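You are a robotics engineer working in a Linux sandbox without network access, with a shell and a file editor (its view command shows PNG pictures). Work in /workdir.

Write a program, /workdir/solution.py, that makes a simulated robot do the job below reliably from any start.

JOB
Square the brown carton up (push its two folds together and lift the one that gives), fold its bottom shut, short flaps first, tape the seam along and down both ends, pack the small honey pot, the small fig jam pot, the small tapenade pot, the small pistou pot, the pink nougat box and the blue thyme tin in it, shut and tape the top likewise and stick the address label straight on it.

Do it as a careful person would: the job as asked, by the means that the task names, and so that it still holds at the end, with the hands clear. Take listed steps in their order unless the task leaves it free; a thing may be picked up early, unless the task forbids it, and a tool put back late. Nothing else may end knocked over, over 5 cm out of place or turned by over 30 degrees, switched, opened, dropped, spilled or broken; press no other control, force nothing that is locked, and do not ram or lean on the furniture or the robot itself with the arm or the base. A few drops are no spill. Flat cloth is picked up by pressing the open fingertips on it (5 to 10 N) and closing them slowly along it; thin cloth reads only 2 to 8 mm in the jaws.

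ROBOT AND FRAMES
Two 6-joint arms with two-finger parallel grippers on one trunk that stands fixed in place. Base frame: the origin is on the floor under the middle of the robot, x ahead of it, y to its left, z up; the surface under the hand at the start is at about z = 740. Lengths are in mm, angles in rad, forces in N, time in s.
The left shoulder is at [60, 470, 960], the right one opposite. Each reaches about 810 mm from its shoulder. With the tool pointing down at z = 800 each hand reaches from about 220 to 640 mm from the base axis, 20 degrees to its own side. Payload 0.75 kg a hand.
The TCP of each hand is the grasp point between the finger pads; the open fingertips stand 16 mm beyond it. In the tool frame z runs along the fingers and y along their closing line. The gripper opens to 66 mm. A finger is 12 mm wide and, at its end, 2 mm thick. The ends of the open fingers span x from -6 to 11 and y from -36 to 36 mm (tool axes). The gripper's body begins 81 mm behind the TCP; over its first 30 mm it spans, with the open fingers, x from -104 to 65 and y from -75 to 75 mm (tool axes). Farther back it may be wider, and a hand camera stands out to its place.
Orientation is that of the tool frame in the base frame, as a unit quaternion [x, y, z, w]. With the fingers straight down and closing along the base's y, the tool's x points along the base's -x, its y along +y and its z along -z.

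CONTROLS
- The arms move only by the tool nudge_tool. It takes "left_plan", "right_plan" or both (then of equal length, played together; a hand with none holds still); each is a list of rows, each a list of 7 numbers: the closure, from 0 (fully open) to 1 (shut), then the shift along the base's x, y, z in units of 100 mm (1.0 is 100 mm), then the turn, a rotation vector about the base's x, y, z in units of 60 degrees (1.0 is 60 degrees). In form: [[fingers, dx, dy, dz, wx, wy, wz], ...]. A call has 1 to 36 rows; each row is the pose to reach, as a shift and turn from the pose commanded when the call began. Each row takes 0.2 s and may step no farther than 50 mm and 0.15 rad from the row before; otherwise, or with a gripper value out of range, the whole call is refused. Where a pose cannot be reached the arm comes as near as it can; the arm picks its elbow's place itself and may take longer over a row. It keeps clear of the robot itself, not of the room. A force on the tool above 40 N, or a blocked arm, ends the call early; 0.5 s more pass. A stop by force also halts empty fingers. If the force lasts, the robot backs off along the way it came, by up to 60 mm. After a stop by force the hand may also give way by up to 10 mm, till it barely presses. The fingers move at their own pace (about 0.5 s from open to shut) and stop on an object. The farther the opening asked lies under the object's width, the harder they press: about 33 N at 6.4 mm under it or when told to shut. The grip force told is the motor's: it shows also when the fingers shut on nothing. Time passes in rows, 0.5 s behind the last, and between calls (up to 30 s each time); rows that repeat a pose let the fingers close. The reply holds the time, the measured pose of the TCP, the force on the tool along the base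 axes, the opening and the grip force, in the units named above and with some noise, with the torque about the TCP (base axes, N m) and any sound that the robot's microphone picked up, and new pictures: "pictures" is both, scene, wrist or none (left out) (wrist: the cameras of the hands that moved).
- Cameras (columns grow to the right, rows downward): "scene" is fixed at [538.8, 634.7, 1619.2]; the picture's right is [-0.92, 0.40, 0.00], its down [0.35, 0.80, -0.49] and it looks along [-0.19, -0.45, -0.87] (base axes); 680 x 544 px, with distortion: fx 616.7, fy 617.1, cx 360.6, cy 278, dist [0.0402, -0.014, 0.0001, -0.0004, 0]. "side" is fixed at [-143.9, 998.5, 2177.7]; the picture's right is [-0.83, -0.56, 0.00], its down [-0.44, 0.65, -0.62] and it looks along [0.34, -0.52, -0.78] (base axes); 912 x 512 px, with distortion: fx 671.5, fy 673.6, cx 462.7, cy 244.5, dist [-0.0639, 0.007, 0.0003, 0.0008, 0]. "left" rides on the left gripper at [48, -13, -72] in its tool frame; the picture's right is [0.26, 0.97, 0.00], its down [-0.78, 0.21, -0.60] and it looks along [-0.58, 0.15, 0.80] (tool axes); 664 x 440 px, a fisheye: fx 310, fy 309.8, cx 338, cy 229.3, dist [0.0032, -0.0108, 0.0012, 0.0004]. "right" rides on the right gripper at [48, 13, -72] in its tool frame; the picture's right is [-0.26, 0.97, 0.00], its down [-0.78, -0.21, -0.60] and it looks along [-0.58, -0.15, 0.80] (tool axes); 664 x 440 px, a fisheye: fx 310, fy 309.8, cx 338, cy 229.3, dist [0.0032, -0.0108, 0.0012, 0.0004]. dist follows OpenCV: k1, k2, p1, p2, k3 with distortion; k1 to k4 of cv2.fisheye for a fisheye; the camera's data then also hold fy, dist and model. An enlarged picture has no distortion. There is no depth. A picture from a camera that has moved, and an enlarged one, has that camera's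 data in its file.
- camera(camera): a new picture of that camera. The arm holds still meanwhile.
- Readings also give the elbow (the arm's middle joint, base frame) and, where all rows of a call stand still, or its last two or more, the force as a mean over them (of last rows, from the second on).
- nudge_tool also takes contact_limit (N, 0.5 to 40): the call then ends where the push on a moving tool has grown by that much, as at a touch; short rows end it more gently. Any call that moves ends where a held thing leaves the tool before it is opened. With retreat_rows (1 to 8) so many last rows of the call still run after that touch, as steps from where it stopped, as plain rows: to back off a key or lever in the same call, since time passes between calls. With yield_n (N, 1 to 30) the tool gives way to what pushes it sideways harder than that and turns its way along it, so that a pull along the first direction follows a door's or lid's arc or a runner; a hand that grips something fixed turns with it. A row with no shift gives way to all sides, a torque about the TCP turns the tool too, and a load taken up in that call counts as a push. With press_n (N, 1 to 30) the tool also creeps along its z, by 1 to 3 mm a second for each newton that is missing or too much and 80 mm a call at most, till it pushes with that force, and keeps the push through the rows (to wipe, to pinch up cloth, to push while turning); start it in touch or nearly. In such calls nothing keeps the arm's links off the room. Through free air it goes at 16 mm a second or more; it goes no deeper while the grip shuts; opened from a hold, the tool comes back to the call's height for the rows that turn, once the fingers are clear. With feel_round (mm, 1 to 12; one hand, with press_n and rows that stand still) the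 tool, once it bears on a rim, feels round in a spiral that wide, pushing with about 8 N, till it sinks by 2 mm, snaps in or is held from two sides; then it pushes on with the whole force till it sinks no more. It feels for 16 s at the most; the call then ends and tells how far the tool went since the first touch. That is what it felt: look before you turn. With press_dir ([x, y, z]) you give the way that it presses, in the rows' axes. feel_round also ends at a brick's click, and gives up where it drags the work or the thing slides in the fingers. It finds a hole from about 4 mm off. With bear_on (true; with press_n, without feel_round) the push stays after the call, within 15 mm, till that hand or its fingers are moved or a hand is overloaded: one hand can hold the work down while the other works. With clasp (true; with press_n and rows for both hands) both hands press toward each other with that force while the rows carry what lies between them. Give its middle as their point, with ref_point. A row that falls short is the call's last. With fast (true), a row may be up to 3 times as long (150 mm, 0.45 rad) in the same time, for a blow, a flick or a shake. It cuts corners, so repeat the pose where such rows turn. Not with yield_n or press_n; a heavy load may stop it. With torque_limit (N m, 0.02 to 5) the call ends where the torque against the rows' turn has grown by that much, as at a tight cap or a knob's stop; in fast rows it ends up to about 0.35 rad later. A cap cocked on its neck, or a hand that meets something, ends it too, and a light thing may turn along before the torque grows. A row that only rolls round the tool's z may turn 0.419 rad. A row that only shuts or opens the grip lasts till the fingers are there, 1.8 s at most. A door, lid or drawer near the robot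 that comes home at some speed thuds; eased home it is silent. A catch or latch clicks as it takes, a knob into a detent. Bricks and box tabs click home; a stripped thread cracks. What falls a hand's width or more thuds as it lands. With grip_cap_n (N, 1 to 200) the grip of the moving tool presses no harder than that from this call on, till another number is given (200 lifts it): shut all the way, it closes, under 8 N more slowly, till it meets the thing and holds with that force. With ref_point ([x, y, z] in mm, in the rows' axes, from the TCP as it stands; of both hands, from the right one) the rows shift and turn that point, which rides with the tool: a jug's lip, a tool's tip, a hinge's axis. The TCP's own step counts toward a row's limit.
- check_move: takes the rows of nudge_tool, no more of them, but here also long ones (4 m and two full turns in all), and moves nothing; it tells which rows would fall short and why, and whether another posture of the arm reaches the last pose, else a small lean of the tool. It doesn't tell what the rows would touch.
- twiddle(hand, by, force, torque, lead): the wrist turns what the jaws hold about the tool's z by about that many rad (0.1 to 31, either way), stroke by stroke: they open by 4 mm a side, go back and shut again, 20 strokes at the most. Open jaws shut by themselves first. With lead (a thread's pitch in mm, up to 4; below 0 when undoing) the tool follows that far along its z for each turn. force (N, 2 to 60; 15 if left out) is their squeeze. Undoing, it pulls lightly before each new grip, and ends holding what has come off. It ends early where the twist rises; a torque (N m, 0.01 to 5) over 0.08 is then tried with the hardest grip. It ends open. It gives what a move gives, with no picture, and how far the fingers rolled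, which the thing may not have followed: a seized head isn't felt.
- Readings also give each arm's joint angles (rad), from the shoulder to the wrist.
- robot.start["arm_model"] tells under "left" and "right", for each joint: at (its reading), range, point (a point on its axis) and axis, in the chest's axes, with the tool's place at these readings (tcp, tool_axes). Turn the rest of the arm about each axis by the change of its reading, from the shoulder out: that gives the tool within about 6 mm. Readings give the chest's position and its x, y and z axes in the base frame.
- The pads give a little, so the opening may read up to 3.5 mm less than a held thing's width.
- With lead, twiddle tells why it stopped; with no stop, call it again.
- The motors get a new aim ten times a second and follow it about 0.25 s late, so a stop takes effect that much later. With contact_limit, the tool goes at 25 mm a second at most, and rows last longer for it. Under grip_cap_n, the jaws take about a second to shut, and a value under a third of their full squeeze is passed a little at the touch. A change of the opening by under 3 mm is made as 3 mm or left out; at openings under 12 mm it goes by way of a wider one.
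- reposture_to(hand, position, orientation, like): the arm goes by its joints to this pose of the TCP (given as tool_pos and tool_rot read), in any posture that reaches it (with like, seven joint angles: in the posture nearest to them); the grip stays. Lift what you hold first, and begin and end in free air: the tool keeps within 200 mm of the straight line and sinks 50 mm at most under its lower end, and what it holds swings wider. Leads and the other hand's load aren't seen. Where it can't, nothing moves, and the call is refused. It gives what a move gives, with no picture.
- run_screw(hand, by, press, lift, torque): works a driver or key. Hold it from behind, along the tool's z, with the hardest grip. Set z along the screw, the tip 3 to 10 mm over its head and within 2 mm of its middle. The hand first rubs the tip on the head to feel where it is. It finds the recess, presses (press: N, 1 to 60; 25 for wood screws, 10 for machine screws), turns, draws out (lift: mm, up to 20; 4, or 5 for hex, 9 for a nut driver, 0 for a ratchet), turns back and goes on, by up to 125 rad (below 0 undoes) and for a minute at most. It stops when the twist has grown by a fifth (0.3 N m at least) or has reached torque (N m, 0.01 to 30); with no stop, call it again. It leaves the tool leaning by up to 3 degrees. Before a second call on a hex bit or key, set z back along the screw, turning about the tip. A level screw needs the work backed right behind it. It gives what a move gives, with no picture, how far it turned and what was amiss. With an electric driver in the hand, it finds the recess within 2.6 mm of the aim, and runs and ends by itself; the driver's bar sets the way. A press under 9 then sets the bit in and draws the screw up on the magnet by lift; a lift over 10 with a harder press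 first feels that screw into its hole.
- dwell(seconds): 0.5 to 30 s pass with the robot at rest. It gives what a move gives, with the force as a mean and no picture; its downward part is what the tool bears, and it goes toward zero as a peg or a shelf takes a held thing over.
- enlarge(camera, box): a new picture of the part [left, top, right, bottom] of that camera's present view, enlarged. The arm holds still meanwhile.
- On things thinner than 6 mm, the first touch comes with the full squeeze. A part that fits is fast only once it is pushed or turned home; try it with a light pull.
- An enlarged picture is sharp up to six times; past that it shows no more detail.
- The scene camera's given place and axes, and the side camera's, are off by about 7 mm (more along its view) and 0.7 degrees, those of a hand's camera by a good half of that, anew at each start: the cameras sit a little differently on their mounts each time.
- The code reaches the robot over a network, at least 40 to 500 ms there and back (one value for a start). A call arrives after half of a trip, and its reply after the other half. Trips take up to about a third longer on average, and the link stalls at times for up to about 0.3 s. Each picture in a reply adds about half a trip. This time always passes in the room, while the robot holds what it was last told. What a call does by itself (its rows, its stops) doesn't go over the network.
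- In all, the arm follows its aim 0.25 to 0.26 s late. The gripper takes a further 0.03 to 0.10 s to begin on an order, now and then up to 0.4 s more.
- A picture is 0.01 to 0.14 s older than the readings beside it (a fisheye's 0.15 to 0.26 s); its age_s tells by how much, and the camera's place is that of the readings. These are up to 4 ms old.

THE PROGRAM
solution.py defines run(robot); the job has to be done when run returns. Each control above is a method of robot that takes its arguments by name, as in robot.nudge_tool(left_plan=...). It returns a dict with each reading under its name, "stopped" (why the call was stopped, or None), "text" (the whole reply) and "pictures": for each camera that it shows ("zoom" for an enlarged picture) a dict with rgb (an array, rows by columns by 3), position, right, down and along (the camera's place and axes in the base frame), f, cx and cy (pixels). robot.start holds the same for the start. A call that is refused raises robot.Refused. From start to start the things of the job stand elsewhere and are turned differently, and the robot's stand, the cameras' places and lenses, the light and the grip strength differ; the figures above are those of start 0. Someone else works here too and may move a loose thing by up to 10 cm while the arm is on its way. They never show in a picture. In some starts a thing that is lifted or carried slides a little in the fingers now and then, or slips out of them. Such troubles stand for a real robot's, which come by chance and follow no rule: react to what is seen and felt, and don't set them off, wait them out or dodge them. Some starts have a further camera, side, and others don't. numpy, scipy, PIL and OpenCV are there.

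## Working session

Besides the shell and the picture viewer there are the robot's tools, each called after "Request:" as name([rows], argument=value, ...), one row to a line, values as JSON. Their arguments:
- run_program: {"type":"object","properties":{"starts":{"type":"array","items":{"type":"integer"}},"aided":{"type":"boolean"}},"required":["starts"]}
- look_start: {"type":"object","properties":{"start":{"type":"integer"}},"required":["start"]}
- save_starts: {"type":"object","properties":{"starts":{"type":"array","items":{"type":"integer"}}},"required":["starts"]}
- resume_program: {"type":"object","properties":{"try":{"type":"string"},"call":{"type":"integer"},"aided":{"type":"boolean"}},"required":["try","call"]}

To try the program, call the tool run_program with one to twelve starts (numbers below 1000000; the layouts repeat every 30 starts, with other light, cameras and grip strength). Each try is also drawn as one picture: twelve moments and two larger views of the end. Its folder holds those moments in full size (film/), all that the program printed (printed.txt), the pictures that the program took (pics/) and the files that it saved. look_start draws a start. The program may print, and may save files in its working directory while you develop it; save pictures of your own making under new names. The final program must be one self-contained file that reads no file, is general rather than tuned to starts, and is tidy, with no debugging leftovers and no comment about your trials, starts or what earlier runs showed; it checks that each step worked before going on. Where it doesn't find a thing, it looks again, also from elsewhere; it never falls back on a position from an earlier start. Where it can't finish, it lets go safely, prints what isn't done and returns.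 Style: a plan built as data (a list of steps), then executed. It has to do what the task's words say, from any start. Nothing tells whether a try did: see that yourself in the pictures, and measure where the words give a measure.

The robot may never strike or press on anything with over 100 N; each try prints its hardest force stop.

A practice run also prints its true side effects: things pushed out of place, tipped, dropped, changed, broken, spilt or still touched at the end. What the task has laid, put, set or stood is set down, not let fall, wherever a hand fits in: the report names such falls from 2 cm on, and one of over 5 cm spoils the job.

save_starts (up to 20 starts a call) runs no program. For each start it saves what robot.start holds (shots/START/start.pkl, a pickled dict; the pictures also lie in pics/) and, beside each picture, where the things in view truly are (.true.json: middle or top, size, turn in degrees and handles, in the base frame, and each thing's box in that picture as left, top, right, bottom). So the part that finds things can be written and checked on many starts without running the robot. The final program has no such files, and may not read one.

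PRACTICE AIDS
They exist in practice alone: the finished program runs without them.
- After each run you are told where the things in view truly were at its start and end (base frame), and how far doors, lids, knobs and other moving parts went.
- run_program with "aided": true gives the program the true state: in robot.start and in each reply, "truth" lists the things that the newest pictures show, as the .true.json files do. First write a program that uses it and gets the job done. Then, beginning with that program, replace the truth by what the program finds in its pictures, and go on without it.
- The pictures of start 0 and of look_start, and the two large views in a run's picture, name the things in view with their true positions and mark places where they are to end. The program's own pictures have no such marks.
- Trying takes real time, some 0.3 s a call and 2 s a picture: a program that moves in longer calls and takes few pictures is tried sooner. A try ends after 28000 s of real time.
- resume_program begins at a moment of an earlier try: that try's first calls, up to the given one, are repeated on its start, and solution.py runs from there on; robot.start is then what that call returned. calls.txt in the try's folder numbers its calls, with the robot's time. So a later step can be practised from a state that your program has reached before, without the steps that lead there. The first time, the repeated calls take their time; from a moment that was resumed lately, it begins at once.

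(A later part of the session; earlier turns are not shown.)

Request:
run_program(starts=[5029,5031,5032,5033,5034,5035,5036,5037,5038,5039], aided=true)

```text
start 5029: the program ran to its end; ended at 1140 s after 563 calls; force stops 0; side effects: none; picture: runs/092_start5029/film.png
truly, at the start (base frame, mm): brown carton middle [421.0, 94.0, 742.0], turned -81.0 degrees; small honey pot middle [502.0, 315.0, 769.0], turned 172.0 degrees; brown carton inside top [382.0, 88.0, 838.0], turned -81.0 degrees; small fig jam pot middle [415.0, 326.0, 769.0], turned 172.0 degrees; small tapenade pot middle [513.0, 396.0, 769.0], turned 172.0 degrees; small pistou pot middle [426.0, 408.0, 769.0], turned 172.0 degrees; pink nougat box middle [524.0, 477.0, 762.0], turned 172.0 degrees; blue thyme tin middle [437.0, 489.0, 765.0], turned 172.0 degrees; address label middle [498.0, -314.0, 815.0], turned -90.0 degrees; brown carton left bottom flap middle [331.0, 91.0, 749.0], turned to 0.0 degrees (shut 90.0, open 0.0); brown carton front bottom flap middle [329.0, 80.0, 742.0], turned to 0.0 degrees (shut 90.0, open 0.0); brown carton back bottom flap middle [358.0, -108.0, 752.0], turned to 0.0 degrees (shut 90.0, open 0.0); brown carton left wall middle [420.0, 104.0, 749.0], turned to 2.0 degrees (shut 90.0, open 0.0); brown carton right bottom flap middle [363.0, -117.0, 745.0], turned to -0.0 degrees (shut 90.0, open 0.0); brown carton back wall middle [450.0, -93.0, 752.0], turned to 178.0 degrees (shut 90.0, open 0.0); brown carton right wall middle [452.0, -104.0, 745.0], turned to 2.0 degrees (shut 90.0, open 0.0)
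truly, at the end (base frame, mm): brown carton middle [401.0, 66.0, 787.0], turned 1.0 degrees; small honey pot middle [480.0, -65.0, 768.0], turned 32.0 degrees; brown carton inside top [402.0, -31.0, 748.0], turned 1.0 degrees; small fig jam pot middle [471.0, 1.0, 768.0], turned 174.0 degrees; small tapenade pot middle [418.0, -70.0, 768.0], turned -130.0 degrees; small pistou pot middle [416.0, 7.0, 768.0], turned 174.0 degrees; pink nougat box middle [344.0, -62.0, 761.0], turned -91.0 degrees; blue thyme tin middle [346.0, -3.0, 764.0], turned 91.0 degrees; address label middle [404.0, 6.0, 835.0], turned -89.0 degrees; red tape gun middle [420.0, -449.0, 769.0], turned 1.0 degrees; preserves board middle [469.0, 402.0, 744.0], turned 172.0 degrees; label feeder middle [526.0, -314.0, 777.0], turned -90.0 degrees; brown carton back wall middle [408.0, -127.0, 787.0], turned to 91.3 degrees (shut 90.0, open 0.0); brown carton back top flap middle [407.0, -79.0, 833.0], turned to 90.1 degrees (shut 90.0, open 0.0); brown carton left top flap middle [346.0, -31.0, 829.0], turned to 90.0 degrees (shut 90.0, open 0.0); brown carton front top flap middle [401.0, 18.0, 833.0], turned to 90.2 degrees (shut 90.0, open 0.0)
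truly, parts that move: brown carton left bottom flap turns from 90 (shut) to 0 (open) degrees: 0 at the start, 0 to 124.6 on the way, 89.8 at the end; brown carton front bottom flap turns from 90 (shut) to 0 (open) degrees: 0 at the start, -1.7 to 90.4 on the way, 90 at the end; brown carton back bottom flap turns from 90 (shut) to 0 (open) degrees: 0 at the start, 0 to 90.3 on the way, 90 at the end; brown carton left wall turns from 90 (shut) to 0 (open) degrees: 2 at the start, 2 to 135 on the way, 88.7 at the end; brown carton right bottom flap turns from 90 (shut) to 0 (open) degrees: -0 at the start, -0 to 123.8 on the way, 89.8 at the end; brown carton back wall turns from 90 (shut) to 0 (open) degrees: 178 at the start, 45 to 178 on the way, 91.3 at the end; brown carton right wall turns from 90 (shut) to 0 (open) degrees: 2 at the start, 2 to 135 on the way, 88.7 at the end; brown carton back top flap turns from 90 (shut) to 0 (open) degrees: 0 at the start, -0.8 to 90.3 on the way, 90.1 at the end
0#0 1#56 2#71 3#86 4#106 5#121 6#134 7#147 8#181 9#194 roller3[90,6,14] roller6[91,5,0] sway-0/-1 sway0/-1 10#235 11#244 12#244 13#258 14#273 15#284 16#304 17#324 18#344 19#364 (nougat box unseen #367) 20#388 21#409 22#423 23#434 24#465 25#478 roller-3[87,2,14] roller10[90,9,1] sway-1/1 sway0/1 26#519 27#528 label [-1,1,0] label [-1,-2,0] 28#559 [end] #563 1140s

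start 5031: the program ran to its end; ended at 1051 s after 569 calls; force stops 0; side effects: none; picture: runs/092_start5031/film.png
truly, at the start (base frame, mm): brown carton middle [431.0, 132.0, 742.0], turned -97.0 degrees; small honey pot middle [534.0, 410.0, 769.0], turned -104.0 degrees; brown carton inside top [392.0, 137.0, 838.0], turned -97.0 degrees; small fig jam pot middle [513.0, 324.0, 769.0], turned -104.0 degrees; small tapenade pot middle [454.0, 429.0, 769.0], turned -104.0 degrees; small pistou pot middle [433.0, 344.0, 769.0], turned -104.0 degrees; pink nougat box middle [374.0, 448.0, 762.0], turned -104.0 degrees; blue thyme tin middle [354.0, 363.0, 765.0], turned -104.0 degrees; address label middle [482.0, -257.0, 815.0], turned -91.0 degrees; brown carton back bottom flap middle [315.0, -45.0, 752.0], turned to 0.0 degrees (shut 90.0, open 0.0); brown carton left bottom flap middle [343.0, 153.0, 749.0], turned to 0.0 degrees (shut 90.0, open 0.0); brown carton right bottom flap middle [318.0, -56.0, 745.0], turned to -0.0 degrees (shut 90.0, open 0.0); brown carton front bottom flap middle [338.0, 143.0, 742.0], turned to 0.0 degrees (shut 90.0, open 0.0); brown carton back wall middle [408.0, -57.0, 752.0], turned to 178.0 degrees (shut 90.0, open 0.0); brown carton left wall middle [432.0, 142.0, 749.0], turned to 2.0 degrees (shut 90.0, open 0.0); brown carton right wall middle [407.0, -67.0, 745.0], turned to 2.0 degrees (shut 90.0, open 0.0)
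truly, at the end (base frame, mm): brown carton middle [401.0, 63.0, 787.0], turned 0.0 degrees; small honey pot middle [479.0, -70.0, 768.0], turned -143.0 degrees; brown carton inside top [402.0, -34.0, 748.0], turned 0.0 degrees; small fig jam pot middle [474.0, -2.0, 768.0], turned -82.0 degrees; small tapenade pot middle [420.0, -73.0, 768.0], turned -106.0 degrees; small pistou pot middle [414.0, 4.0, 768.0], turned -82.0 degrees; address label middle [405.0, 3.0, 835.0], turned -89.0 degrees; red tape gun middle [448.0, -406.0, 769.0], turned 3.0 degrees; preserves board middle [444.0, 386.0, 744.0], turned -104.0 degrees; label feeder middle [510.0, -258.0, 777.0], turned -91.0 degrees; brown carton back wall middle [409.0, -131.0, 787.0], turned to 92.0 degrees (shut 90.0, open 0.0); brown carton back top flap middle [409.0, -82.0, 833.0], turned to 90.2 degrees (shut 90.0, open 0.0); brown carton left top flap middle [347.0, -33.0, 829.0], turned to 90.0 degrees (shut 90.0, open 0.0); brown carton front top flap middle [402.0, 15.0, 833.0], turned to 90.2 degrees (shut 90.0, open 0.0); brown carton back bottom flap middle [409.0, -82.0, 742.0], turned to 90.0 degrees (shut 90.0, open 0.0); brown carton right top flap middle [464.0, -35.0, 829.0], turned to 90.0 degrees (shut 90.0, open 0.0)
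truly, parts that move: brown carton back bottom flap turns from 90 (shut) to 0 (open) degrees: 0 at the start, 0 to 90.3 on the way, 90 at the end; brown carton left bottom flap turns from 90 (shut) to 0 (open) degrees: 0 at the start, 0 to 124.9 on the way, 89.8 at the end; brown carton right bottom flap turns from 90 (shut) to 0 (open) degrees: -0 at the start, -0 to 124.8 on the way, 89.8 at the end; brown carton front bottom flap turns from 90 (shut) to 0 (open) degrees: 0 at the start, -1.9 to 90.3 on the way, 90 at the end; brown carton back wall turns from 90 (shut) to 0 (open) degrees: 178 at the start, 45 to 178 on the way, 92 at the end; brown carton left wall turns from 90 (shut) to 0 (open) degrees: 2 at the start, 2 to 135 on the way, 88 at the end; brown carton right wall turns from 90 (shut) to 0 (open) degrees: 2 at the start, 2 to 135 on the way, 88 at the end; brown carton back top flap turns from 90 (shut) to 0 (open) degrees: 0 at the start, -0.7 to 90.3 on the way, 90.2 at the end
0#0 1#56 2#65 3#80 4#100 5#116 6#130 7#143 8#177 9#190 roller-2[90,1,11] roller1[90,1,1] sway-3/-2 sway0/-2 10#230 11#239 12#239 13#253 14#267 15#278 16#298 17#318 18#338 19#358 (nougat box unseen #367) Could not pack the nougat box: the nougat box is not where it was.
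20#396 21#417 22#431 23#442 24#473 25#486 roller-0[88,3,14] roller5[88,2,1] sway-2/-0 sway1/-0 26#525 27#534 label [-1,0,0] label [0,0,0] 28#565 [end] #569 1051s

start 5032: the program ran to its end; ended at 1054 s after 553 calls; force stops 0; side effects: none; picture: runs/092_start5032/film.png
truly, at the start (base frame, mm): brown carton middle [451.0, 119.0, 742.0], turned -99.0 degrees; small honey pot middle [547.0, 390.0, 769.0], turned -134.0 degrees; brown carton inside top [412.0, 125.0, 838.0], turned -99.0 degrees; small fig jam pot middle [486.0, 327.0, 769.0], turned -134.0 degrees; small tapenade pot middle [488.0, 447.0, 769.0], turned -134.0 degrees; small pistou pot middle [427.0, 384.0, 769.0], turned -134.0 degrees; pink nougat box middle [428.0, 504.0, 762.0], turned -134.0 degrees; blue thyme tin middle [367.0, 440.0, 765.0], turned -134.0 degrees; address label middle [518.0, -257.0, 815.0], turned -91.0 degrees; brown carton back bottom flap middle [328.0, -54.0, 752.0], turned to 0.0 degrees (shut 90.0, open 0.0); brown carton left bottom flap middle [364.0, 143.0, 749.0], turned to 0.0 degrees (shut 90.0, open 0.0); brown carton front bottom flap middle [359.0, 134.0, 742.0], turned to 0.0 degrees (shut 90.0, open 0.0); brown carton back wall middle [421.0, -69.0, 752.0], turned to 178.0 degrees (shut 90.0, open 0.0); brown carton left wall middle [453.0, 129.0, 749.0], turned to 2.0 degrees (shut 90.0, open 0.0); preserves board middle [457.0, 415.0, 744.0], turned -134.0 degrees; brown carton back top flap middle [514.0, -84.0, 752.0], turned to 0.0 degrees (shut 90.0, open 0.0)
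truly, at the end (base frame, mm): brown carton middle [400.0, 67.0, 787.0], turned 1.0 degrees; small honey pot middle [474.0, -64.0, 768.0], turned 127.0 degrees; brown carton inside top [402.0, -30.0, 748.0], turned 1.0 degrees; small fig jam pot middle [469.0, 1.0, 768.0], turned 148.0 degrees; small tapenade pot middle [415.0, -73.0, 768.0], turned -149.0 degrees; small pistou pot middle [415.0, 5.0, 768.0], turned -172.0 degrees; pink nougat box middle [346.0, -60.0, 761.0], turned -89.0 degrees; blue thyme tin middle [341.0, -3.0, 764.0], turned -91.0 degrees; address label middle [408.0, 5.0, 835.0], turned -89.0 degrees; red tape gun middle [443.0, -397.0, 769.0], turned 1.0 degrees; preserves board middle [457.0, 415.0, 744.0], turned -134.0 degrees; brown carton back wall middle [410.0, -127.0, 787.0], turned to 92.0 degrees (shut 90.0, open 0.0); label feeder middle [546.0, -258.0, 777.0], turned -91.0 degrees; brown carton back top flap middle [409.0, -79.0, 833.0], turned to 90.2 degrees (shut 90.0, open 0.0); brown carton left top flap middle [346.0, -30.0, 829.0], turned to 90.0 degrees (shut 90.0, open 0.0); brown carton front top flap middle [401.0, 18.0, 833.0], turned to 90.2 degrees (shut 90.0, open 0.0)
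truly, parts that move: brown carton back bottom flap turns from 90 (shut) to 0 (open) degrees: 0 at the start, -0.1 to 90.3 on the way, 90 at the end; brown carton left bottom flap turns from 90 (shut) to 0 (open) degrees: 0 at the start, 0 to 123.9 on the way, 89.8 at the end; brown carton front bottom flap turns from 90 (shut) to 0 (open) degrees: 0 at the start, -2.3 to 90.4 on the way, 90 at the end; brown carton back wall turns from 90 (shut) to 0 (open) degrees: 178 at the start, 45 to 178 on the way, 92 at the end; brown carton left wall turns from 90 (shut) to 0 (open) degrees: 2 at the start, 2 to 135 on the way, 88 at the end; brown carton back top flap turns from 90 (shut) to 0 (open) degrees: 0 at the start, -0.7 to 90.3 on the way, 90.2 at the end; brown carton front top flap turns from 90 (shut) to 0 (open) degrees: 0 at the start, 0 to 90.3 on the way, 90.2 at the end; brown carton left top flap turns from 90 (shut) to 0 (open) degrees: 0 at the start, 0 to 106.9 on the way, 90 at the end
0#0 1#56 2#68 3#83 4#103 5#118 6#131 7#144 8#178 9#191 roller-4[90,0,10] roller5[92,4,0] sway-1/-1 sway0/-2 10#230 11#239 12#239 13#253 14#268 15#279 16#299 17#320 18#340 19#360 20#381 21#402 22#416 23#427 24#458 25#471 roller-5[84,0,14] roller3[87,4,1] sway0/0 sway2/0 26#509 27#518 label [-2,1,1] label [3,-2,-1] 28#549 [end] #553 1054s

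start 5033: the program ran to its end; ended at 1010 s after 553 calls; force stops 0; side effects: none; picture: runs/092_start5033/film.png
truly, at the start (base frame, mm): brown carton middle [440.0, 125.0, 742.0], turned -90.0 degrees; small honey pot middle [445.0, 290.0, 769.0], turned -177.0 degrees; brown carton inside top [400.0, 125.0, 838.0], turned -90.0 degrees; small fig jam pot middle [358.0, 286.0, 769.0], turned -177.0 degrees; small tapenade pot middle [441.0, 372.0, 769.0], turned -177.0 degrees; small pistou pot middle [353.0, 367.0, 769.0], turned -177.0 degrees; pink nougat box middle [437.0, 454.0, 762.0], turned -177.0 degrees; blue thyme tin middle [349.0, 449.0, 765.0], turned -177.0 degrees; address label middle [492.0, -265.0, 815.0], turned -90.0 degrees; brown carton back bottom flap middle [346.0, -65.0, 752.0], turned to 0.0 degrees (shut 90.0, open 0.0); brown carton left bottom flap middle [350.0, 135.0, 749.0], turned to 0.0 degrees (shut 90.0, open 0.0); brown carton front bottom flap middle [346.0, 125.0, 742.0], turned to 0.0 degrees (shut 90.0, open 0.0); brown carton right bottom flap middle [350.0, -75.0, 745.0], turned to -0.0 degrees (shut 90.0, open 0.0); brown carton back wall middle [440.0, -65.0, 752.0], turned to 178.0 degrees (shut 90.0, open 0.0); brown carton left wall middle [440.0, 135.0, 749.0], turned to 2.0 degrees (shut 90.0, open 0.0); brown carton right wall middle [440.0, -75.0, 745.0], turned to 2.0 degrees (shut 90.0, open 0.0)
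truly, at the end (base frame, mm): brown carton middle [405.0, 65.0, 787.0], turned 1.0 degrees; small honey pot middle [483.0, -67.0, 768.0], turned 144.0 degrees; brown carton inside top [406.0, -31.0, 748.0], turned 1.0 degrees; small fig jam pot middle [477.0, 1.0, 768.0], turned -158.0 degrees; small tapenade pot middle [420.0, -76.0, 768.0], turned -140.0 degrees; pink nougat box middle [347.0, -65.0, 761.0], turned -96.0 degrees; address label middle [407.0, 6.0, 835.0], turned -89.0 degrees; preserves board middle [397.0, 370.0, 744.0], turned -177.0 degrees; red tape gun middle [440.0, -398.0, 769.0], turned 1.0 degrees; label feeder middle [520.0, -265.0, 777.0], turned -90.0 degrees; brown carton back wall middle [413.0, -128.0, 787.0], turned to 91.7 degrees (shut 90.0, open 0.0); brown carton back top flap middle [412.0, -80.0, 833.0], turned to 90.2 degrees (shut 90.0, open 0.0); brown carton left top flap middle [350.0, -31.0, 829.0], turned to 90.0 degrees (shut 90.0, open 0.0); brown carton front top flap middle [405.0, 17.0, 833.0], turned to 90.2 degrees (shut 90.0, open 0.0); brown carton back bottom flap middle [412.0, -80.0, 742.0], turned to 90.0 degrees (shut 90.0, open 0.0); brown carton right top flap middle [467.0, -32.0, 829.0], turned to 90.0 degrees (shut 90.0, open 0.0)
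truly, parts that move: brown carton back bottom flap turns from 90 (shut) to 0 (open) degrees: 0 at the start, 0 to 90.3 on the way, 90 at the end; brown carton left bottom flap turns from 90 (shut) to 0 (open) degrees: 0 at the start, 0 to 124.8 on the way, 89.8 at the end; brown carton front bottom flap turns from 90 (shut) to 0 (open) degrees: 0 at the start, -1.8 to 90.4 on the way, 90 at the end; brown carton right bottom flap turns from 90 (shut) to 0 (open) degrees: -0 at the start, -0 to 123.9 on the way, 89.8 at the end; brown carton back wall turns from 90 (shut) to 0 (open) degrees: 178 at the start, 45 to 178 on the way, 91.7 at the end; brown carton left wall turns from 90 (shut) to 0 (open) degrees: 2 at the start, 2 to 135 on the way, 88.3 at the end; brown carton right wall turns from 90 (shut) to 0 (open) degrees: 2 at the start, 2 to 135 on the way, 88.3 at the end; brown carton back top flap turns from 90 (shut) to 0 (open) degrees: 0 at the start, 0 to 90.3 on the way, 90.2 at the end
0#0 1#56 2#65 3#80 4#100 5#116 6#130 7#143 8#177 9#190 roller-4[89,1,13] roller8[90,7,1] sway2/2 sway0/1 10#229 11#238 12#238 13#252 14#268 15#279 16#299 17#319 18#339 19#359 20#380 21#401 22#415 23#426 24#457 25#470 roller-4[88,2,12] roller-0[90,-2,0] sway-0/1 sway0/1 26#509 27#518 label [-1,-1,0] label [-1,-1,0] 28#549 [end] #553 1010s

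start 5034: the program ran to its end; ended at 917 s after 530 calls; force stops 0; side effects: none; picture: runs/092_start5034/film.png
truly, at the start (base frame, mm): brown carton middle [403.0, 68.0, 742.0], turned -86.0 degrees; small honey pot middle [315.0, 296.0, 769.0], turned 104.0 degrees; brown carton inside top [364.0, 65.0, 838.0], turned -86.0 degrees; small fig jam pot middle [294.0, 381.0, 769.0], turned 104.0 degrees; small tapenade pot middle [395.0, 315.0, 769.0], turned 104.0 degrees; small pistou pot middle [374.0, 401.0, 769.0], turned 104.0 degrees; pink nougat box middle [474.0, 335.0, 762.0], turned 104.0 degrees; blue thyme tin middle [454.0, 420.0, 765.0], turned 104.0 degrees; address label middle [451.0, -292.0, 815.0], turned -103.0 degrees; brown carton left bottom flap middle [313.0, 72.0, 749.0], turned to 0.0 degrees (shut 90.0, open 0.0); brown carton front bottom flap middle [309.0, 61.0, 742.0], turned to 0.0 degrees (shut 90.0, open 0.0); brown carton left wall middle [402.0, 78.0, 749.0], turned to 2.0 degrees (shut 90.0, open 0.0); brown carton back bottom flap middle [323.0, -128.0, 752.0], turned to 0.0 degrees (shut 90.0, open 0.0); brown carton back wall middle [417.0, -121.0, 752.0], turned to 178.0 degrees (shut 90.0, open 0.0); brown carton left top flap middle [492.0, 85.0, 749.0], turned to 0.0 degrees (shut 90.0, open 0.0); preserves board middle [384.0, 358.0, 744.0], turned 104.0 degrees
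truly, at the end (base frame, mm): brown carton middle [370.0, 183.0, 787.0], turned 9.0 degrees; small honey pot middle [466.0, 61.0, 768.0], turned 33.0 degrees; brown carton inside top [385.0, 87.0, 748.0], turned 9.0 degrees; small fig jam pot middle [448.0, 127.0, 768.0], turned 75.0 degrees; small tapenade pot middle [402.0, 51.0, 768.0], turned 27.0 degrees; small pistou pot middle [389.0, 127.0, 768.0], turned 114.0 degrees; pink nougat box middle [329.0, 44.0, 761.0], turned -90.0 degrees; blue thyme tin middle [325.0, 107.0, 764.0], turned 98.0 degrees; address label middle [451.0, -292.0, 815.0], turned -103.0 degrees; brown carton front top flap middle [371.0, 179.0, 881.0], turned to 4.5 degrees (shut 90.0, open 0.0); preserves board middle [384.0, 358.0, 744.0], turned 104.0 degrees; label feeder middle [478.0, -298.0, 777.0], turned -103.0 degrees; red tape gun middle [433.0, -446.0, 769.0], turned 0.0 degrees; brown carton right top flap middle [492.0, 104.0, 877.0], turned to 1.5 degrees (shut 90.0, open 0.0); brown carton left top flap middle [284.0, 71.0, 877.0], turned to 1.5 degrees (shut 90.0, open 0.0); brown carton front bottom flap middle [378.0, 135.0, 742.0], turned to 90.0 degrees (shut 90.0, open 0.0)
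truly, parts that move: brown carton left bottom flap turns from 90 (shut) to 0 (open) degrees: 0 at the start, 0 to 124.3 on the way, 89.8 at the end; brown carton front bottom flap turns from 90 (shut) to 0 (open) degrees: 0 at the start, -0.8 to 90.4 on the way, 90 at the end; brown carton left wall turns from 90 (shut) to 0 (open) degrees: 2 at the start, 2 to 135 on the way, 88.5 at the end; brown carton back bottom flap turns from 90 (shut) to 0 (open) degrees: 0 at the start, 0 to 90.3 on the way, 90 at the end; brown carton back wall turns from 90 (shut) to 0 (open) degrees: 178 at the start, 45 to 178 on the way, 91.5 at the end; brown carton left top flap turns from 90 (shut) to 0 (open) degrees: 0 at the start, 0 to 1.6 on the way, 1.5 at the end; brown carton back top flap turns from 90 (shut) to 0 (open) degrees: 0 at the start, -0.4 to 0.7 on the way, 0.7 at the end; brown carton right top flap turns from 90 (shut) to 0 (open) degrees: -0 at the start, -0 to 1.9 on the way, 1.5 at the end
0#0 1#56 2#65 3#80 4#100 5#115 6#128 7#141 8#174 9#187 roller-0[90,3,11] roller7[90,8,0] sway-1/-2 sway10/7 (carton unseen #218) 10#231 11#240 12#240 (carton unseen #254) (carton unseen #257) 13#261 14#279 15#290 16#311 17#331 #342 STOPPED Could not pack the tapenade pot: a move was stopped: stopped in row 5 (left hand): the held thing left the tool; the commanded pose is now the measured one.
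18#372 19#392 20#413 #425 STOPPED Could not pack the thyme tin: a move was stopped: stopped in row 12 (left hand): the held thing left the tool; the commanded pose is now the measured one.
21#456 #464 STOPPED Could not fold the short top flaps: a move was stopped: stopped in row 21 (right hand): the arm was blocked (hand on something outside); the commanded pose is now the measured one.
#478 STOPPED Could not fold the short top flaps: a move was stopped: stopped in row 21 (right hand): the arm was blocked (hand on something outside); the commanded pose is now the measured one.
#492 STOPPED Could not fold the short top flaps: a move was stopped: stopped in row 22 (right hand): the arm was blocked (hand on something outside); the commanded pose is now the measured one.
#506 STOPPED Could not fold the short top flaps: a move was stopped: stopped in row 18 (left hand): the arm was blocked (hand on something outside); the commanded pose is now the measured one.
#520 STOPPED Could not fold the short top flaps: a move was stopped: stopped in row 17 (left hand): the arm was blocked (hand on something outside); the commanded pose is now the measured one.
GAVE UP 21 521

start 5035: the program ran to its end; ended at 1129 s after 553 calls; force stops 0; side effects: none; picture: runs/092_start5035/film.png
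truly, at the start (base frame, mm): brown carton middle [408.0, 108.0, 742.0], turned -75.0 degrees; small honey pot middle [356.0, 478.0, 769.0], turned 1.0 degrees; brown carton inside top [370.0, 97.0, 838.0], turned -75.0 degrees; small fig jam pot middle [444.0, 480.0, 769.0], turned 1.0 degrees; small tapenade pot middle [358.0, 396.0, 769.0], turned 1.0 degrees; small pistou pot middle [446.0, 398.0, 769.0], turned 1.0 degrees; pink nougat box middle [360.0, 314.0, 762.0], turned 1.0 degrees; blue thyme tin middle [448.0, 316.0, 765.0], turned 1.0 degrees; address label middle [510.0, -303.0, 815.0], turned -92.0 degrees; brown carton left bottom flap middle [319.0, 94.0, 749.0], turned to 0.0 degrees (shut 90.0, open 0.0); brown carton front bottom flap middle [317.0, 83.0, 742.0], turned to 0.0 degrees (shut 90.0, open 0.0); brown carton left wall middle [405.0, 117.0, 749.0], turned to 2.0 degrees (shut 90.0, open 0.0); brown carton back bottom flap middle [367.0, -100.0, 752.0], turned to 0.0 degrees (shut 90.0, open 0.0); preserves board middle [402.0, 397.0, 744.0], turned 1.0 degrees; brown carton back wall middle [457.0, -76.0, 752.0], turned to 178.0 degrees (shut 90.0, open 0.0); brown carton left top flap middle [492.0, 141.0, 749.0], turned to 0.0 degrees (shut 90.0, open 0.0)
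truly, at the end (base frame, mm): brown carton middle [394.0, 64.0, 787.0], turned 2.0 degrees; small honey pot middle [471.0, -68.0, 768.0], turned -119.0 degrees; brown carton inside top [397.0, -33.0, 748.0], turned 2.0 degrees; small fig jam pot middle [467.0, -1.0, 768.0], turned -57.0 degrees; small tapenade pot middle [413.0, -80.0, 768.0], turned 17.0 degrees; small pistou pot middle [408.0, 2.0, 768.0], turned -37.0 degrees; pink nougat box middle [342.0, -66.0, 761.0], turned -90.0 degrees; blue thyme tin middle [341.0, -9.0, 764.0], turned -89.0 degrees; address label middle [398.0, 5.0, 835.0], turned -89.0 degrees; preserves board middle [402.0, 397.0, 744.0], turned 1.0 degrees; red tape gun middle [451.0, -455.0, 769.0], turned 1.0 degrees; label feeder middle [538.0, -304.0, 777.0], turned -92.0 degrees; brown carton back wall middle [406.0, -130.0, 787.0], turned to 92.0 degrees (shut 90.0, open 0.0); brown carton back top flap middle [405.0, -82.0, 833.0], turned to 90.1 degrees (shut 90.0, open 0.0); brown carton left top flap middle [341.0, -33.0, 829.0], turned to 90.0 degrees (shut 90.0, open 0.0); brown carton front top flap middle [395.0, 15.0, 833.0], turned to 90.2 degrees (shut 90.0, open 0.0)
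truly, parts that move: brown carton left bottom flap turns from 90 (shut) to 0 (open) degrees: 0 at the start, 0 to 125.6 on the way, 89.8 at the end; brown carton front bottom flap turns from 90 (shut) to 0 (open) degrees: 0 at the start, -1.4 to 90.3 on the way, 90 at the end; brown carton left wall turns from 90 (shut) to 0 (open) degrees: 2 at the start, 2 to 135 on the way, 88 at the end; brown carton back bottom flap turns from 90 (shut) to 0 (open) degrees: 0 at the start, -0.1 to 90.3 on the way, 90 at the end; brown carton back wall turns from 90 (shut) to 0 (open) degrees: 178 at the start, 45 to 178 on the way, 92 at the end; brown carton left top flap turns from 90 (shut) to 0 (open) degrees: 0 at the start, 0 to 105.7 on the way, 90 at the end; brown carton back top flap turns from 90 (shut) to 0 (open) degrees: 0 at the start, -0.6 to 90.3 on the way, 90.1 at the end; brown carton right bottom flap turns from 90 (shut) to 0 (open) degrees: -0 at the start, -0 to 122.9 on the way, 89.8 at the end
0#0 1#56 2#65 3#80 4#100 5#115 6#129 7#142 8#175 9#188 roller-3[91,2,15] roller8[94,7,0] sway-0/-0 sway0/-1 10#229 11#238 12#238 13#252 (carton err [-6,-1,0,0,0,-1,0,0] res 1 #267) 14#267 15#278 16#298 17#318 18#338 19#358 20#379 21#400 22#414 23#425 24#456 25#469 roller-4[87,0,13] roller10[91,8,1] sway-3/-1 sway-2/-1 26#509 27#518 label [-2,0,1] label [-2,-1,-2] 28#549 [end] #553 1128s

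start 5036: the program ran to its end; ended at 1067 s after 542 calls; force stops 0; side effects: none; picture: runs/092_start5036/film.png
truly, at the start (base frame, mm): brown carton middle [391.0, 127.0, 742.0], turned -91.0 degrees; small honey pot middle [511.0, 495.0, 769.0], turned -41.0 degrees; brown carton inside top [351.0, 128.0, 838.0], turned -91.0 degrees; small fig jam pot middle [577.0, 437.0, 769.0], turned -41.0 degrees; small tapenade pot middle [457.0, 433.0, 769.0], turned -41.0 degrees; small pistou pot middle [523.0, 375.0, 769.0], turned -41.0 degrees; pink nougat box middle [403.0, 371.0, 762.0], turned -41.0 degrees; blue thyme tin middle [470.0, 313.0, 765.0], turned -41.0 degrees; address label middle [487.0, -255.0, 815.0], turned -88.0 degrees; brown carton back bottom flap middle [294.0, -61.0, 752.0], turned to 0.0 degrees (shut 90.0, open 0.0); brown carton left bottom flap middle [301.0, 139.0, 749.0], turned to 0.0 degrees (shut 90.0, open 0.0); brown carton front bottom flap middle [297.0, 129.0, 742.0], turned to 0.0 degrees (shut 90.0, open 0.0); brown carton back wall middle [388.0, -63.0, 752.0], turned to 178.0 degrees (shut 90.0, open 0.0); brown carton left wall middle [391.0, 137.0, 749.0], turned to 2.0 degrees (shut 90.0, open 0.0); brown carton back top flap middle [482.0, -64.0, 752.0], turned to 0.0 degrees (shut 90.0, open 0.0); brown carton left top flap middle [481.0, 136.0, 749.0], turned to 0.0 degrees (shut 90.0, open 0.0)
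truly, at the end (base frame, mm): brown carton middle [400.0, 64.0, 787.0], turned 0.0 degrees; small honey pot middle [470.0, -66.0, 768.0], turned -121.0 degrees; small fig jam pot middle [470.0, -1.0, 768.0], turned -40.0 degrees; small tapenade pot middle [416.0, -72.0, 768.0], turned 15.0 degrees; small pistou pot middle [414.0, 5.0, 768.0], turned -39.0 degrees; pink nougat box middle [336.0, -65.0, 761.0], turned -92.0 degrees; blue thyme tin middle [341.0, -3.0, 764.0], turned -91.0 degrees; address label middle [401.0, 6.0, 835.0], turned -90.0 degrees; red tape gun middle [423.0, -400.0, 769.0], turned -2.0 degrees; label feeder middle [515.0, -254.0, 777.0], turned -88.0 degrees; preserves board middle [490.0, 404.0, 744.0], turned -41.0 degrees; brown carton back wall middle [407.0, -130.0, 787.0], turned to 92.0 degrees (shut 90.0, open 0.0); brown carton back top flap middle [407.0, -81.0, 833.0], turned to 90.1 degrees (shut 90.0, open 0.0); brown carton left top flap middle [345.0, -31.0, 829.0], turned to 90.0 degrees (shut 90.0, open 0.0); brown carton front top flap middle [400.0, 16.0, 833.0], turned to 90.2 degrees (shut 90.0, open 0.0); brown carton right top flap middle [462.0, -34.0, 829.0], turned to 90.0 degrees (shut 90.0, open 0.0)
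truly, parts that move: brown carton back bottom flap turns from 90 (shut) to 0 (open) degrees: 0 at the start, 0 to 90.3 on the way, 90 at the end; brown carton left bottom flap turns from 90 (shut) to 0 (open) degrees: 0 at the start, 0 to 124.7 on the way, 89.8 at the end; brown carton front bottom flap turns from 90 (shut) to 0 (open) degrees: 0 at the start, -2.2 to 90.3 on the way, 90 at the end; brown carton back wall turns from 90 (shut) to 0 (open) degrees: 178 at the start, 45 to 178 on the way, 92 at the end; brown carton left wall turns from 90 (shut) to 0 (open) degrees: 2 at the start, 2 to 135 on the way, 88 at the end; brown carton back top flap turns from 90 (shut) to 0 (open) degrees: 0 at the start, -0.6 to 90.3 on the way, 90.1 at the end; brown carton left top flap turns from 90 (shut) to 0 (open) degrees: 0 at the start, 0 to 106.3 on the way, 90 at the end; brown carton front top flap turns from 90 (shut) to 0 (open) degrees: 0 at the start, 0 to 90.3 on the way, 90.2 at the end
0#0 1#56 2#65 3#68 4#89 5#104 6#117 7#130 8#163 9#176 roller-2[92,2,11] roller-6[95,-6,0] sway0/-0 sway0/-1 10#216 11#225 12#225 (carton unseen #239) 13#242 14#256 15#267 16#287 17#307 18#327 19#347 20#368 21#389 22#403 23#414 24#445 25#458 roller-6[86,2,16] roller13[93,11,0] sway0/0 sway0/0 26#498 27#507 label [1,-1,0] label [-2,1,0] 28#538 [end] #542 1067s

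start 5037: the program ran to its end; ended at 1059 s after 562 calls; force stops 0; side effects: none; picture: runs/092_start5037/film.png
truly, at the start (base frame, mm): brown carton middle [398.0, 152.0, 742.0], turned -67.0 degrees; small honey pot middle [430.0, 389.0, 769.0], turned 105.0 degrees; brown carton inside top [361.0, 136.0, 838.0], turned -67.0 degrees; small fig jam pot middle [408.0, 474.0, 769.0], turned 105.0 degrees; small tapenade pot middle [510.0, 411.0, 769.0], turned 105.0 degrees; small pistou pot middle [487.0, 496.0, 769.0], turned 105.0 degrees; pink nougat box middle [589.0, 432.0, 762.0], turned 105.0 degrees; blue thyme tin middle [566.0, 517.0, 765.0], turned 105.0 degrees; address label middle [492.0, -265.0, 815.0], turned -90.0 degrees; brown carton back bottom flap middle [384.0, -60.0, 752.0], turned to 0.0 degrees (shut 90.0, open 0.0); brown carton left bottom flap middle [311.0, 126.0, 749.0], turned to 0.0 degrees (shut 90.0, open 0.0); brown carton right bottom flap middle [392.0, -68.0, 745.0], turned to -0.0 degrees (shut 90.0, open 0.0); brown carton front bottom flap middle [311.0, 115.0, 742.0], turned to 0.0 degrees (shut 90.0, open 0.0); brown carton back wall middle [471.0, -24.0, 752.0], turned to 178.0 degrees (shut 90.0, open 0.0); brown carton left wall middle [394.0, 161.0, 749.0], turned to 2.0 degrees (shut 90.0, open 0.0); brown carton right wall middle [475.0, -33.0, 745.0], turned to 2.0 degrees (shut 90.0, open 0.0)
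truly, at the end (base frame, mm): brown carton middle [403.0, 64.0, 787.0], turned 0.0 degrees; small honey pot middle [475.0, -66.0, 768.0], turned 24.0 degrees; brown carton inside top [403.0, -33.0, 748.0], turned 0.0 degrees; small fig jam pot middle [474.0, 0.0, 768.0], turned 86.0 degrees; small tapenade pot middle [420.0, -74.0, 768.0], turned 21.0 degrees; small pistou pot middle [416.0, 5.0, 768.0], turned 106.0 degrees; pink nougat box middle [343.0, -61.0, 761.0], turned -89.0 degrees; blue thyme tin middle [345.0, -5.0, 764.0], turned 90.0 degrees; address label middle [408.0, 5.0, 835.0], turned -90.0 degrees; red tape gun middle [441.0, -399.0, 769.0], turned 0.0 degrees; label feeder middle [520.0, -265.0, 777.0], turned -90.0 degrees; brown carton back wall middle [409.0, -129.0, 787.0], turned to 91.9 degrees (shut 90.0, open 0.0); brown carton back top flap middle [409.0, -81.0, 833.0], turned to 90.2 degrees (shut 90.0, open 0.0); preserves board middle [498.0, 453.0, 744.0], turned 105.0 degrees; brown carton left top flap middle [347.0, -31.0, 829.0], turned to 90.0 degrees (shut 90.0, open 0.0); brown carton front top flap middle [403.0, 16.0, 833.0], turned to 90.2 degrees (shut 90.0, open 0.0)
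truly, parts that move: brown carton back bottom flap turns from 90 (shut) to 0 (open) degrees: 0 at the start, -0.1 to 90.3 on the way, 90 at the end; brown carton left bottom flap turns from 90 (shut) to 0 (open) degrees: 0 at the start, 0 to 123.9 on the way, 89.8 at the end; brown carton right bottom flap turns from 90 (shut) to 0 (open) degrees: -0 at the start, -0 to 123.4 on the way, 89.8 at the end; brown carton front bottom flap turns from 90 (shut) to 0 (open) degrees: 0 at the start, -2 to 90.4 on the way, 90 at the end; brown carton back wall turns from 90 (shut) to 0 (open) degrees: 178 at the start, 45 to 178 on the way, 91.9 at the end; brown carton left wall turns from 90 (shut) to 0 (open) degrees: 2 at the start, 2 to 135 on the way, 88.1 at the end; brown carton right wall turns from 90 (shut) to 0 (open) degrees: 2 at the start, 2 to 135 on the way, 88.1 at the end; brown carton left top flap turns from 90 (shut) to 0 (open) degrees: 0 at the start, 0 to 107.7 on the way, 90 at the end
0#0 1#56 2#68 3#83 4#103 5#119 6#133 7#146 8#180 9#193 roller-4[87,2,15] roller7[91,6,0] sway-0/-0 sway0/-1 (seam unseen #225) 10#236 11#245 12#245 13#259 14#274 15#285 16#305 17#325 18#345 19#365 20#386 21#407 22#421 23#432 24#463 25#476 roller0?[86,-2,10] roller-2[89,-2,1] sway-2/-0 sway0/-0 (seam unseen #508) 26#518 27#527 label [-2,-1,0] label [1,-1,0] 28#558 [end] #562 1059s

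start 5038: the program ran to its end; ended at 1046 s after 554 calls; force stops 0; side effects: none; picture: runs/092_start5038/film.png
truly, at the start (base frame, mm): brown carton middle [350.0, 33.0, 742.0], turned -63.0 degrees; small honey pot middle [415.0, 289.0, 769.0], turned 150.0 degrees; brown carton inside top [314.0, 16.0, 838.0], turned -63.0 degrees; small fig jam pot middle [339.0, 333.0, 769.0], turned 150.0 degrees; small tapenade pot middle [456.0, 360.0, 769.0], turned 150.0 degrees; small pistou pot middle [380.0, 404.0, 769.0], turned 150.0 degrees; pink nougat box middle [497.0, 431.0, 762.0], turned 150.0 degrees; blue thyme tin middle [421.0, 475.0, 765.0], turned 150.0 degrees; address label middle [467.0, -308.0, 815.0], turned -83.0 degrees; brown carton left bottom flap middle [265.0, 2.0, 749.0], turned to 0.0 degrees (shut 90.0, open 0.0); preserves board middle [418.0, 382.0, 744.0], turned 150.0 degrees; brown carton front bottom flap middle [266.0, -9.0, 742.0], turned to 0.0 degrees (shut 90.0, open 0.0); brown carton left wall middle [345.0, 42.0, 749.0], turned to 2.0 degrees (shut 90.0, open 0.0); brown carton left top flap middle [426.0, 83.0, 749.0], turned to 0.0 degrees (shut 90.0, open 0.0); brown carton front top flap middle [434.0, 75.0, 742.0], turned to 0.0 degrees (shut 90.0, open 0.0); brown carton back bottom flap middle [351.0, -179.0, 752.0], turned to 0.0 degrees (shut 90.0, open 0.0)
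truly, at the end (base frame, mm): brown carton middle [398.0, 64.0, 787.0], turned 1.0 degrees; small honey pot middle [476.0, -68.0, 768.0], turned 130.0 degrees; brown carton inside top [399.0, -33.0, 748.0], turned 1.0 degrees; small fig jam pot middle [471.0, -3.0, 768.0], turned 150.0 degrees; small tapenade pot middle [414.0, -73.0, 768.0], turned -136.0 degrees; small pistou pot middle [414.0, 3.0, 768.0], turned 152.0 degrees; pink nougat box middle [340.0, -61.0, 761.0], turned -89.0 degrees; blue thyme tin middle [341.0, -8.0, 764.0], turned 91.0 degrees; address label middle [401.0, 6.0, 835.0], turned -89.0 degrees; red tape gun middle [363.0, -454.0, 769.0], turned -1.0 degrees; preserves board middle [418.0, 382.0, 744.0], turned 150.0 degrees; label feeder middle [495.0, -304.0, 777.0], turned -83.0 degrees; brown carton back wall middle [407.0, -130.0, 787.0], turned to 92.0 degrees (shut 90.0, open 0.0); brown carton back top flap middle [406.0, -82.0, 833.0], turned to 90.1 degrees (shut 90.0, open 0.0); brown carton left top flap middle [344.0, -32.0, 829.0], turned to 90.0 degrees (shut 90.0, open 0.0); brown carton front top flap middle [398.0, 16.0, 833.0], turned to 90.2 degrees (shut 90.0, open 0.0)
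truly, parts that move: brown carton left bottom flap turns from 90 (shut) to 0 (open) degrees: 0 at the start, 0 to 124.4 on the way, 89.8 at the end; brown carton front bottom flap turns from 90 (shut) to 0 (open) degrees: 0 at the start, -0.7 to 90.4 on the way, 90 at the end; brown carton left wall turns from 90 (shut) to 0 (open) degrees: 2 at the start, 2 to 135 on the way, 88 at the end; brown carton left top flap turns from 90 (shut) to 0 (open) degrees: 0 at the start, 0 to 108.9 on the way, 90 at the end; brown carton front top flap turns from 90 (shut) to 0 (open) degrees: 0 at the start, 0 to 90.3 on the way, 90.2 at the end; brown carton back bottom flap turns from 90 (shut) to 0 (open) degrees: 0 at the start, 0 to 90.3 on the way, 90 at the end; brown carton right bottom flap turns from 90 (shut) to 0 (open) degrees: -0 at the start, -0 to 123 on the way, 89.8 at the end; brown carton back wall turns from 90 (shut) to 0 (open) degrees: 178 at the start, 45 to 178 on the way, 92 at the end
0#0 1#57 2#66 3#81 4#101 5#117 6#130 7#143 8#176 9#189 roller-1[84,2,10] roller12[95,9,-1] sway3/3 sway0/3 10#230 11#239 12#239 13#253 14#268 15#279 16#299 17#319 18#339 19#359 20#380 21#401 22#415 23#426 24#457 25#470 roller-1[86,1,12] roller10[90,6,0] sway0/1 sway1/1 26#510 27#519 label [1,2,0] label [-1,2,-1] 28#550 [end] #554 1046s

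start 5039: the program ran to its end; ended at 1126 s after 551 calls; force stops 0; side effects: none; picture: runs/092_start5039/film.png
truly, at the start (base frame, mm): brown carton middle [394.0, 66.0, 742.0], turned -84.0 degrees; small honey pot middle [518.0, 345.0, 769.0], turned -147.0 degrees; brown carton inside top [354.0, 62.0, 838.0], turned -84.0 degrees; small fig jam pot middle [444.0, 298.0, 769.0], turned -147.0 degrees; small tapenade pot middle [474.0, 414.0, 769.0], turned -147.0 degrees; small pistou pot middle [400.0, 367.0, 769.0], turned -147.0 degrees; pink nougat box middle [429.0, 483.0, 762.0], turned -147.0 degrees; blue thyme tin middle [355.0, 436.0, 765.0], turned -147.0 degrees; address label middle [517.0, -300.0, 815.0], turned -92.0 degrees; brown carton left bottom flap middle [303.0, 66.0, 749.0], turned to 0.0 degrees (shut 90.0, open 0.0); brown carton front bottom flap middle [300.0, 56.0, 742.0], turned to 0.0 degrees (shut 90.0, open 0.0); brown carton left wall middle [393.0, 76.0, 749.0], turned to 2.0 degrees (shut 90.0, open 0.0); brown carton back bottom flap middle [321.0, -133.0, 752.0], turned to 0.0 degrees (shut 90.0, open 0.0); brown carton right bottom flap middle [326.0, -143.0, 745.0], turned to -0.0 degrees (shut 90.0, open 0.0); brown carton back wall middle [415.0, -123.0, 752.0], turned to 178.0 degrees (shut 90.0, open 0.0); brown carton right wall middle [416.0, -133.0, 745.0], turned to 2.0 degrees (shut 90.0, open 0.0)
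truly, at the end (base frame, mm): brown carton middle [401.0, 68.0, 787.0], turned 1.0 degrees; small honey pot middle [481.0, -65.0, 768.0], turned 133.0 degrees; brown carton inside top [403.0, -29.0, 748.0], turned 1.0 degrees; small fig jam pot middle [480.0, 5.0, 768.0], turned -130.0 degrees; small tapenade pot middle [418.0, -72.0, 768.0], turned -131.0 degrees; small pistou pot middle [416.0, 6.0, 768.0], turned -165.0 degrees; pink nougat box middle [344.0, -62.0, 761.0], turned -90.0 degrees; blue thyme tin middle [347.0, -3.0, 764.0], turned -90.0 degrees; address label middle [405.0, 9.0, 835.0], turned -88.0 degrees; red tape gun middle [418.0, -449.0, 769.0], turned -3.0 degrees; preserves board middle [436.0, 391.0, 744.0], turned -147.0 degrees; label feeder middle [545.0, -301.0, 777.0], turned -92.0 degrees; brown carton back wall middle [412.0, -126.0, 787.0], turned to 92.0 degrees (shut 90.0, open 0.0); brown carton back top flap middle [411.0, -77.0, 833.0], turned to 90.1 degrees (shut 90.0, open 0.0); brown carton left top flap middle [348.0, -29.0, 829.0], turned to 90.0 degrees (shut 90.0, open 0.0); brown carton front top flap middle [402.0, 20.0, 833.0], turned to 90.2 degrees (shut 90.0, open 0.0)
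truly, parts that move: brown carton left bottom flap turns from 90 (shut) to 0 (open) degrees: 0 at the start, 0 to 125 on the way, 89.8 at the end; brown carton front bottom flap turns from 90 (shut) to 0 (open) degrees: 0 at the start, -1.8 to 90.4 on the way, 90 at the end; brown carton left wall turns from 90 (shut) to 0 (open) degrees: 2 at the start, 2 to 135 on the way, 88 at the end; brown carton back bottom flap turns from 90 (shut) to 0 (open) degrees: 0 at the start, -0.1 to 90.3 on the way, 90 at the end; brown carton right bottom flap turns from 90 (shut) to 0 (open) degrees: -0 at the start, -0 to 122.6 on the way, 89.8 at the end; brown carton back wall turns from 90 (shut) to 0 (open) degrees: 178 at the start, 45 to 178 on the way, 92 at the end; brown carton right wall turns from 90 (shut) to 0 (open) degrees: 2 at the start, 2 to 135 on the way, 88 at the end; brown carton back top flap turns from 90 (shut) to 0 (open) degrees: 0 at the start, -0.7 to 90.3 on the way, 90.1 at the end
0#0 1#56 2#65 3#80 4#100 5#115 6#129 7#142 8#176 9#189 roller-6[88,2,11] roller4[92,6,0] sway4/4 sway0/4 10#229 11#238 12#238 13#252 14#267 15#278 16#298 (in [10,1]) 17#318 18#338 19#358 20#379 21#400 22#414 23#425 24#455 25#468 roller-2[88,5,15] roller5[92,7,-1] sway-0/2 sway1/2 26#507 27#516 label [-1,1,0] label [-1,0,0] 28#547 [end] #551 1126s
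```

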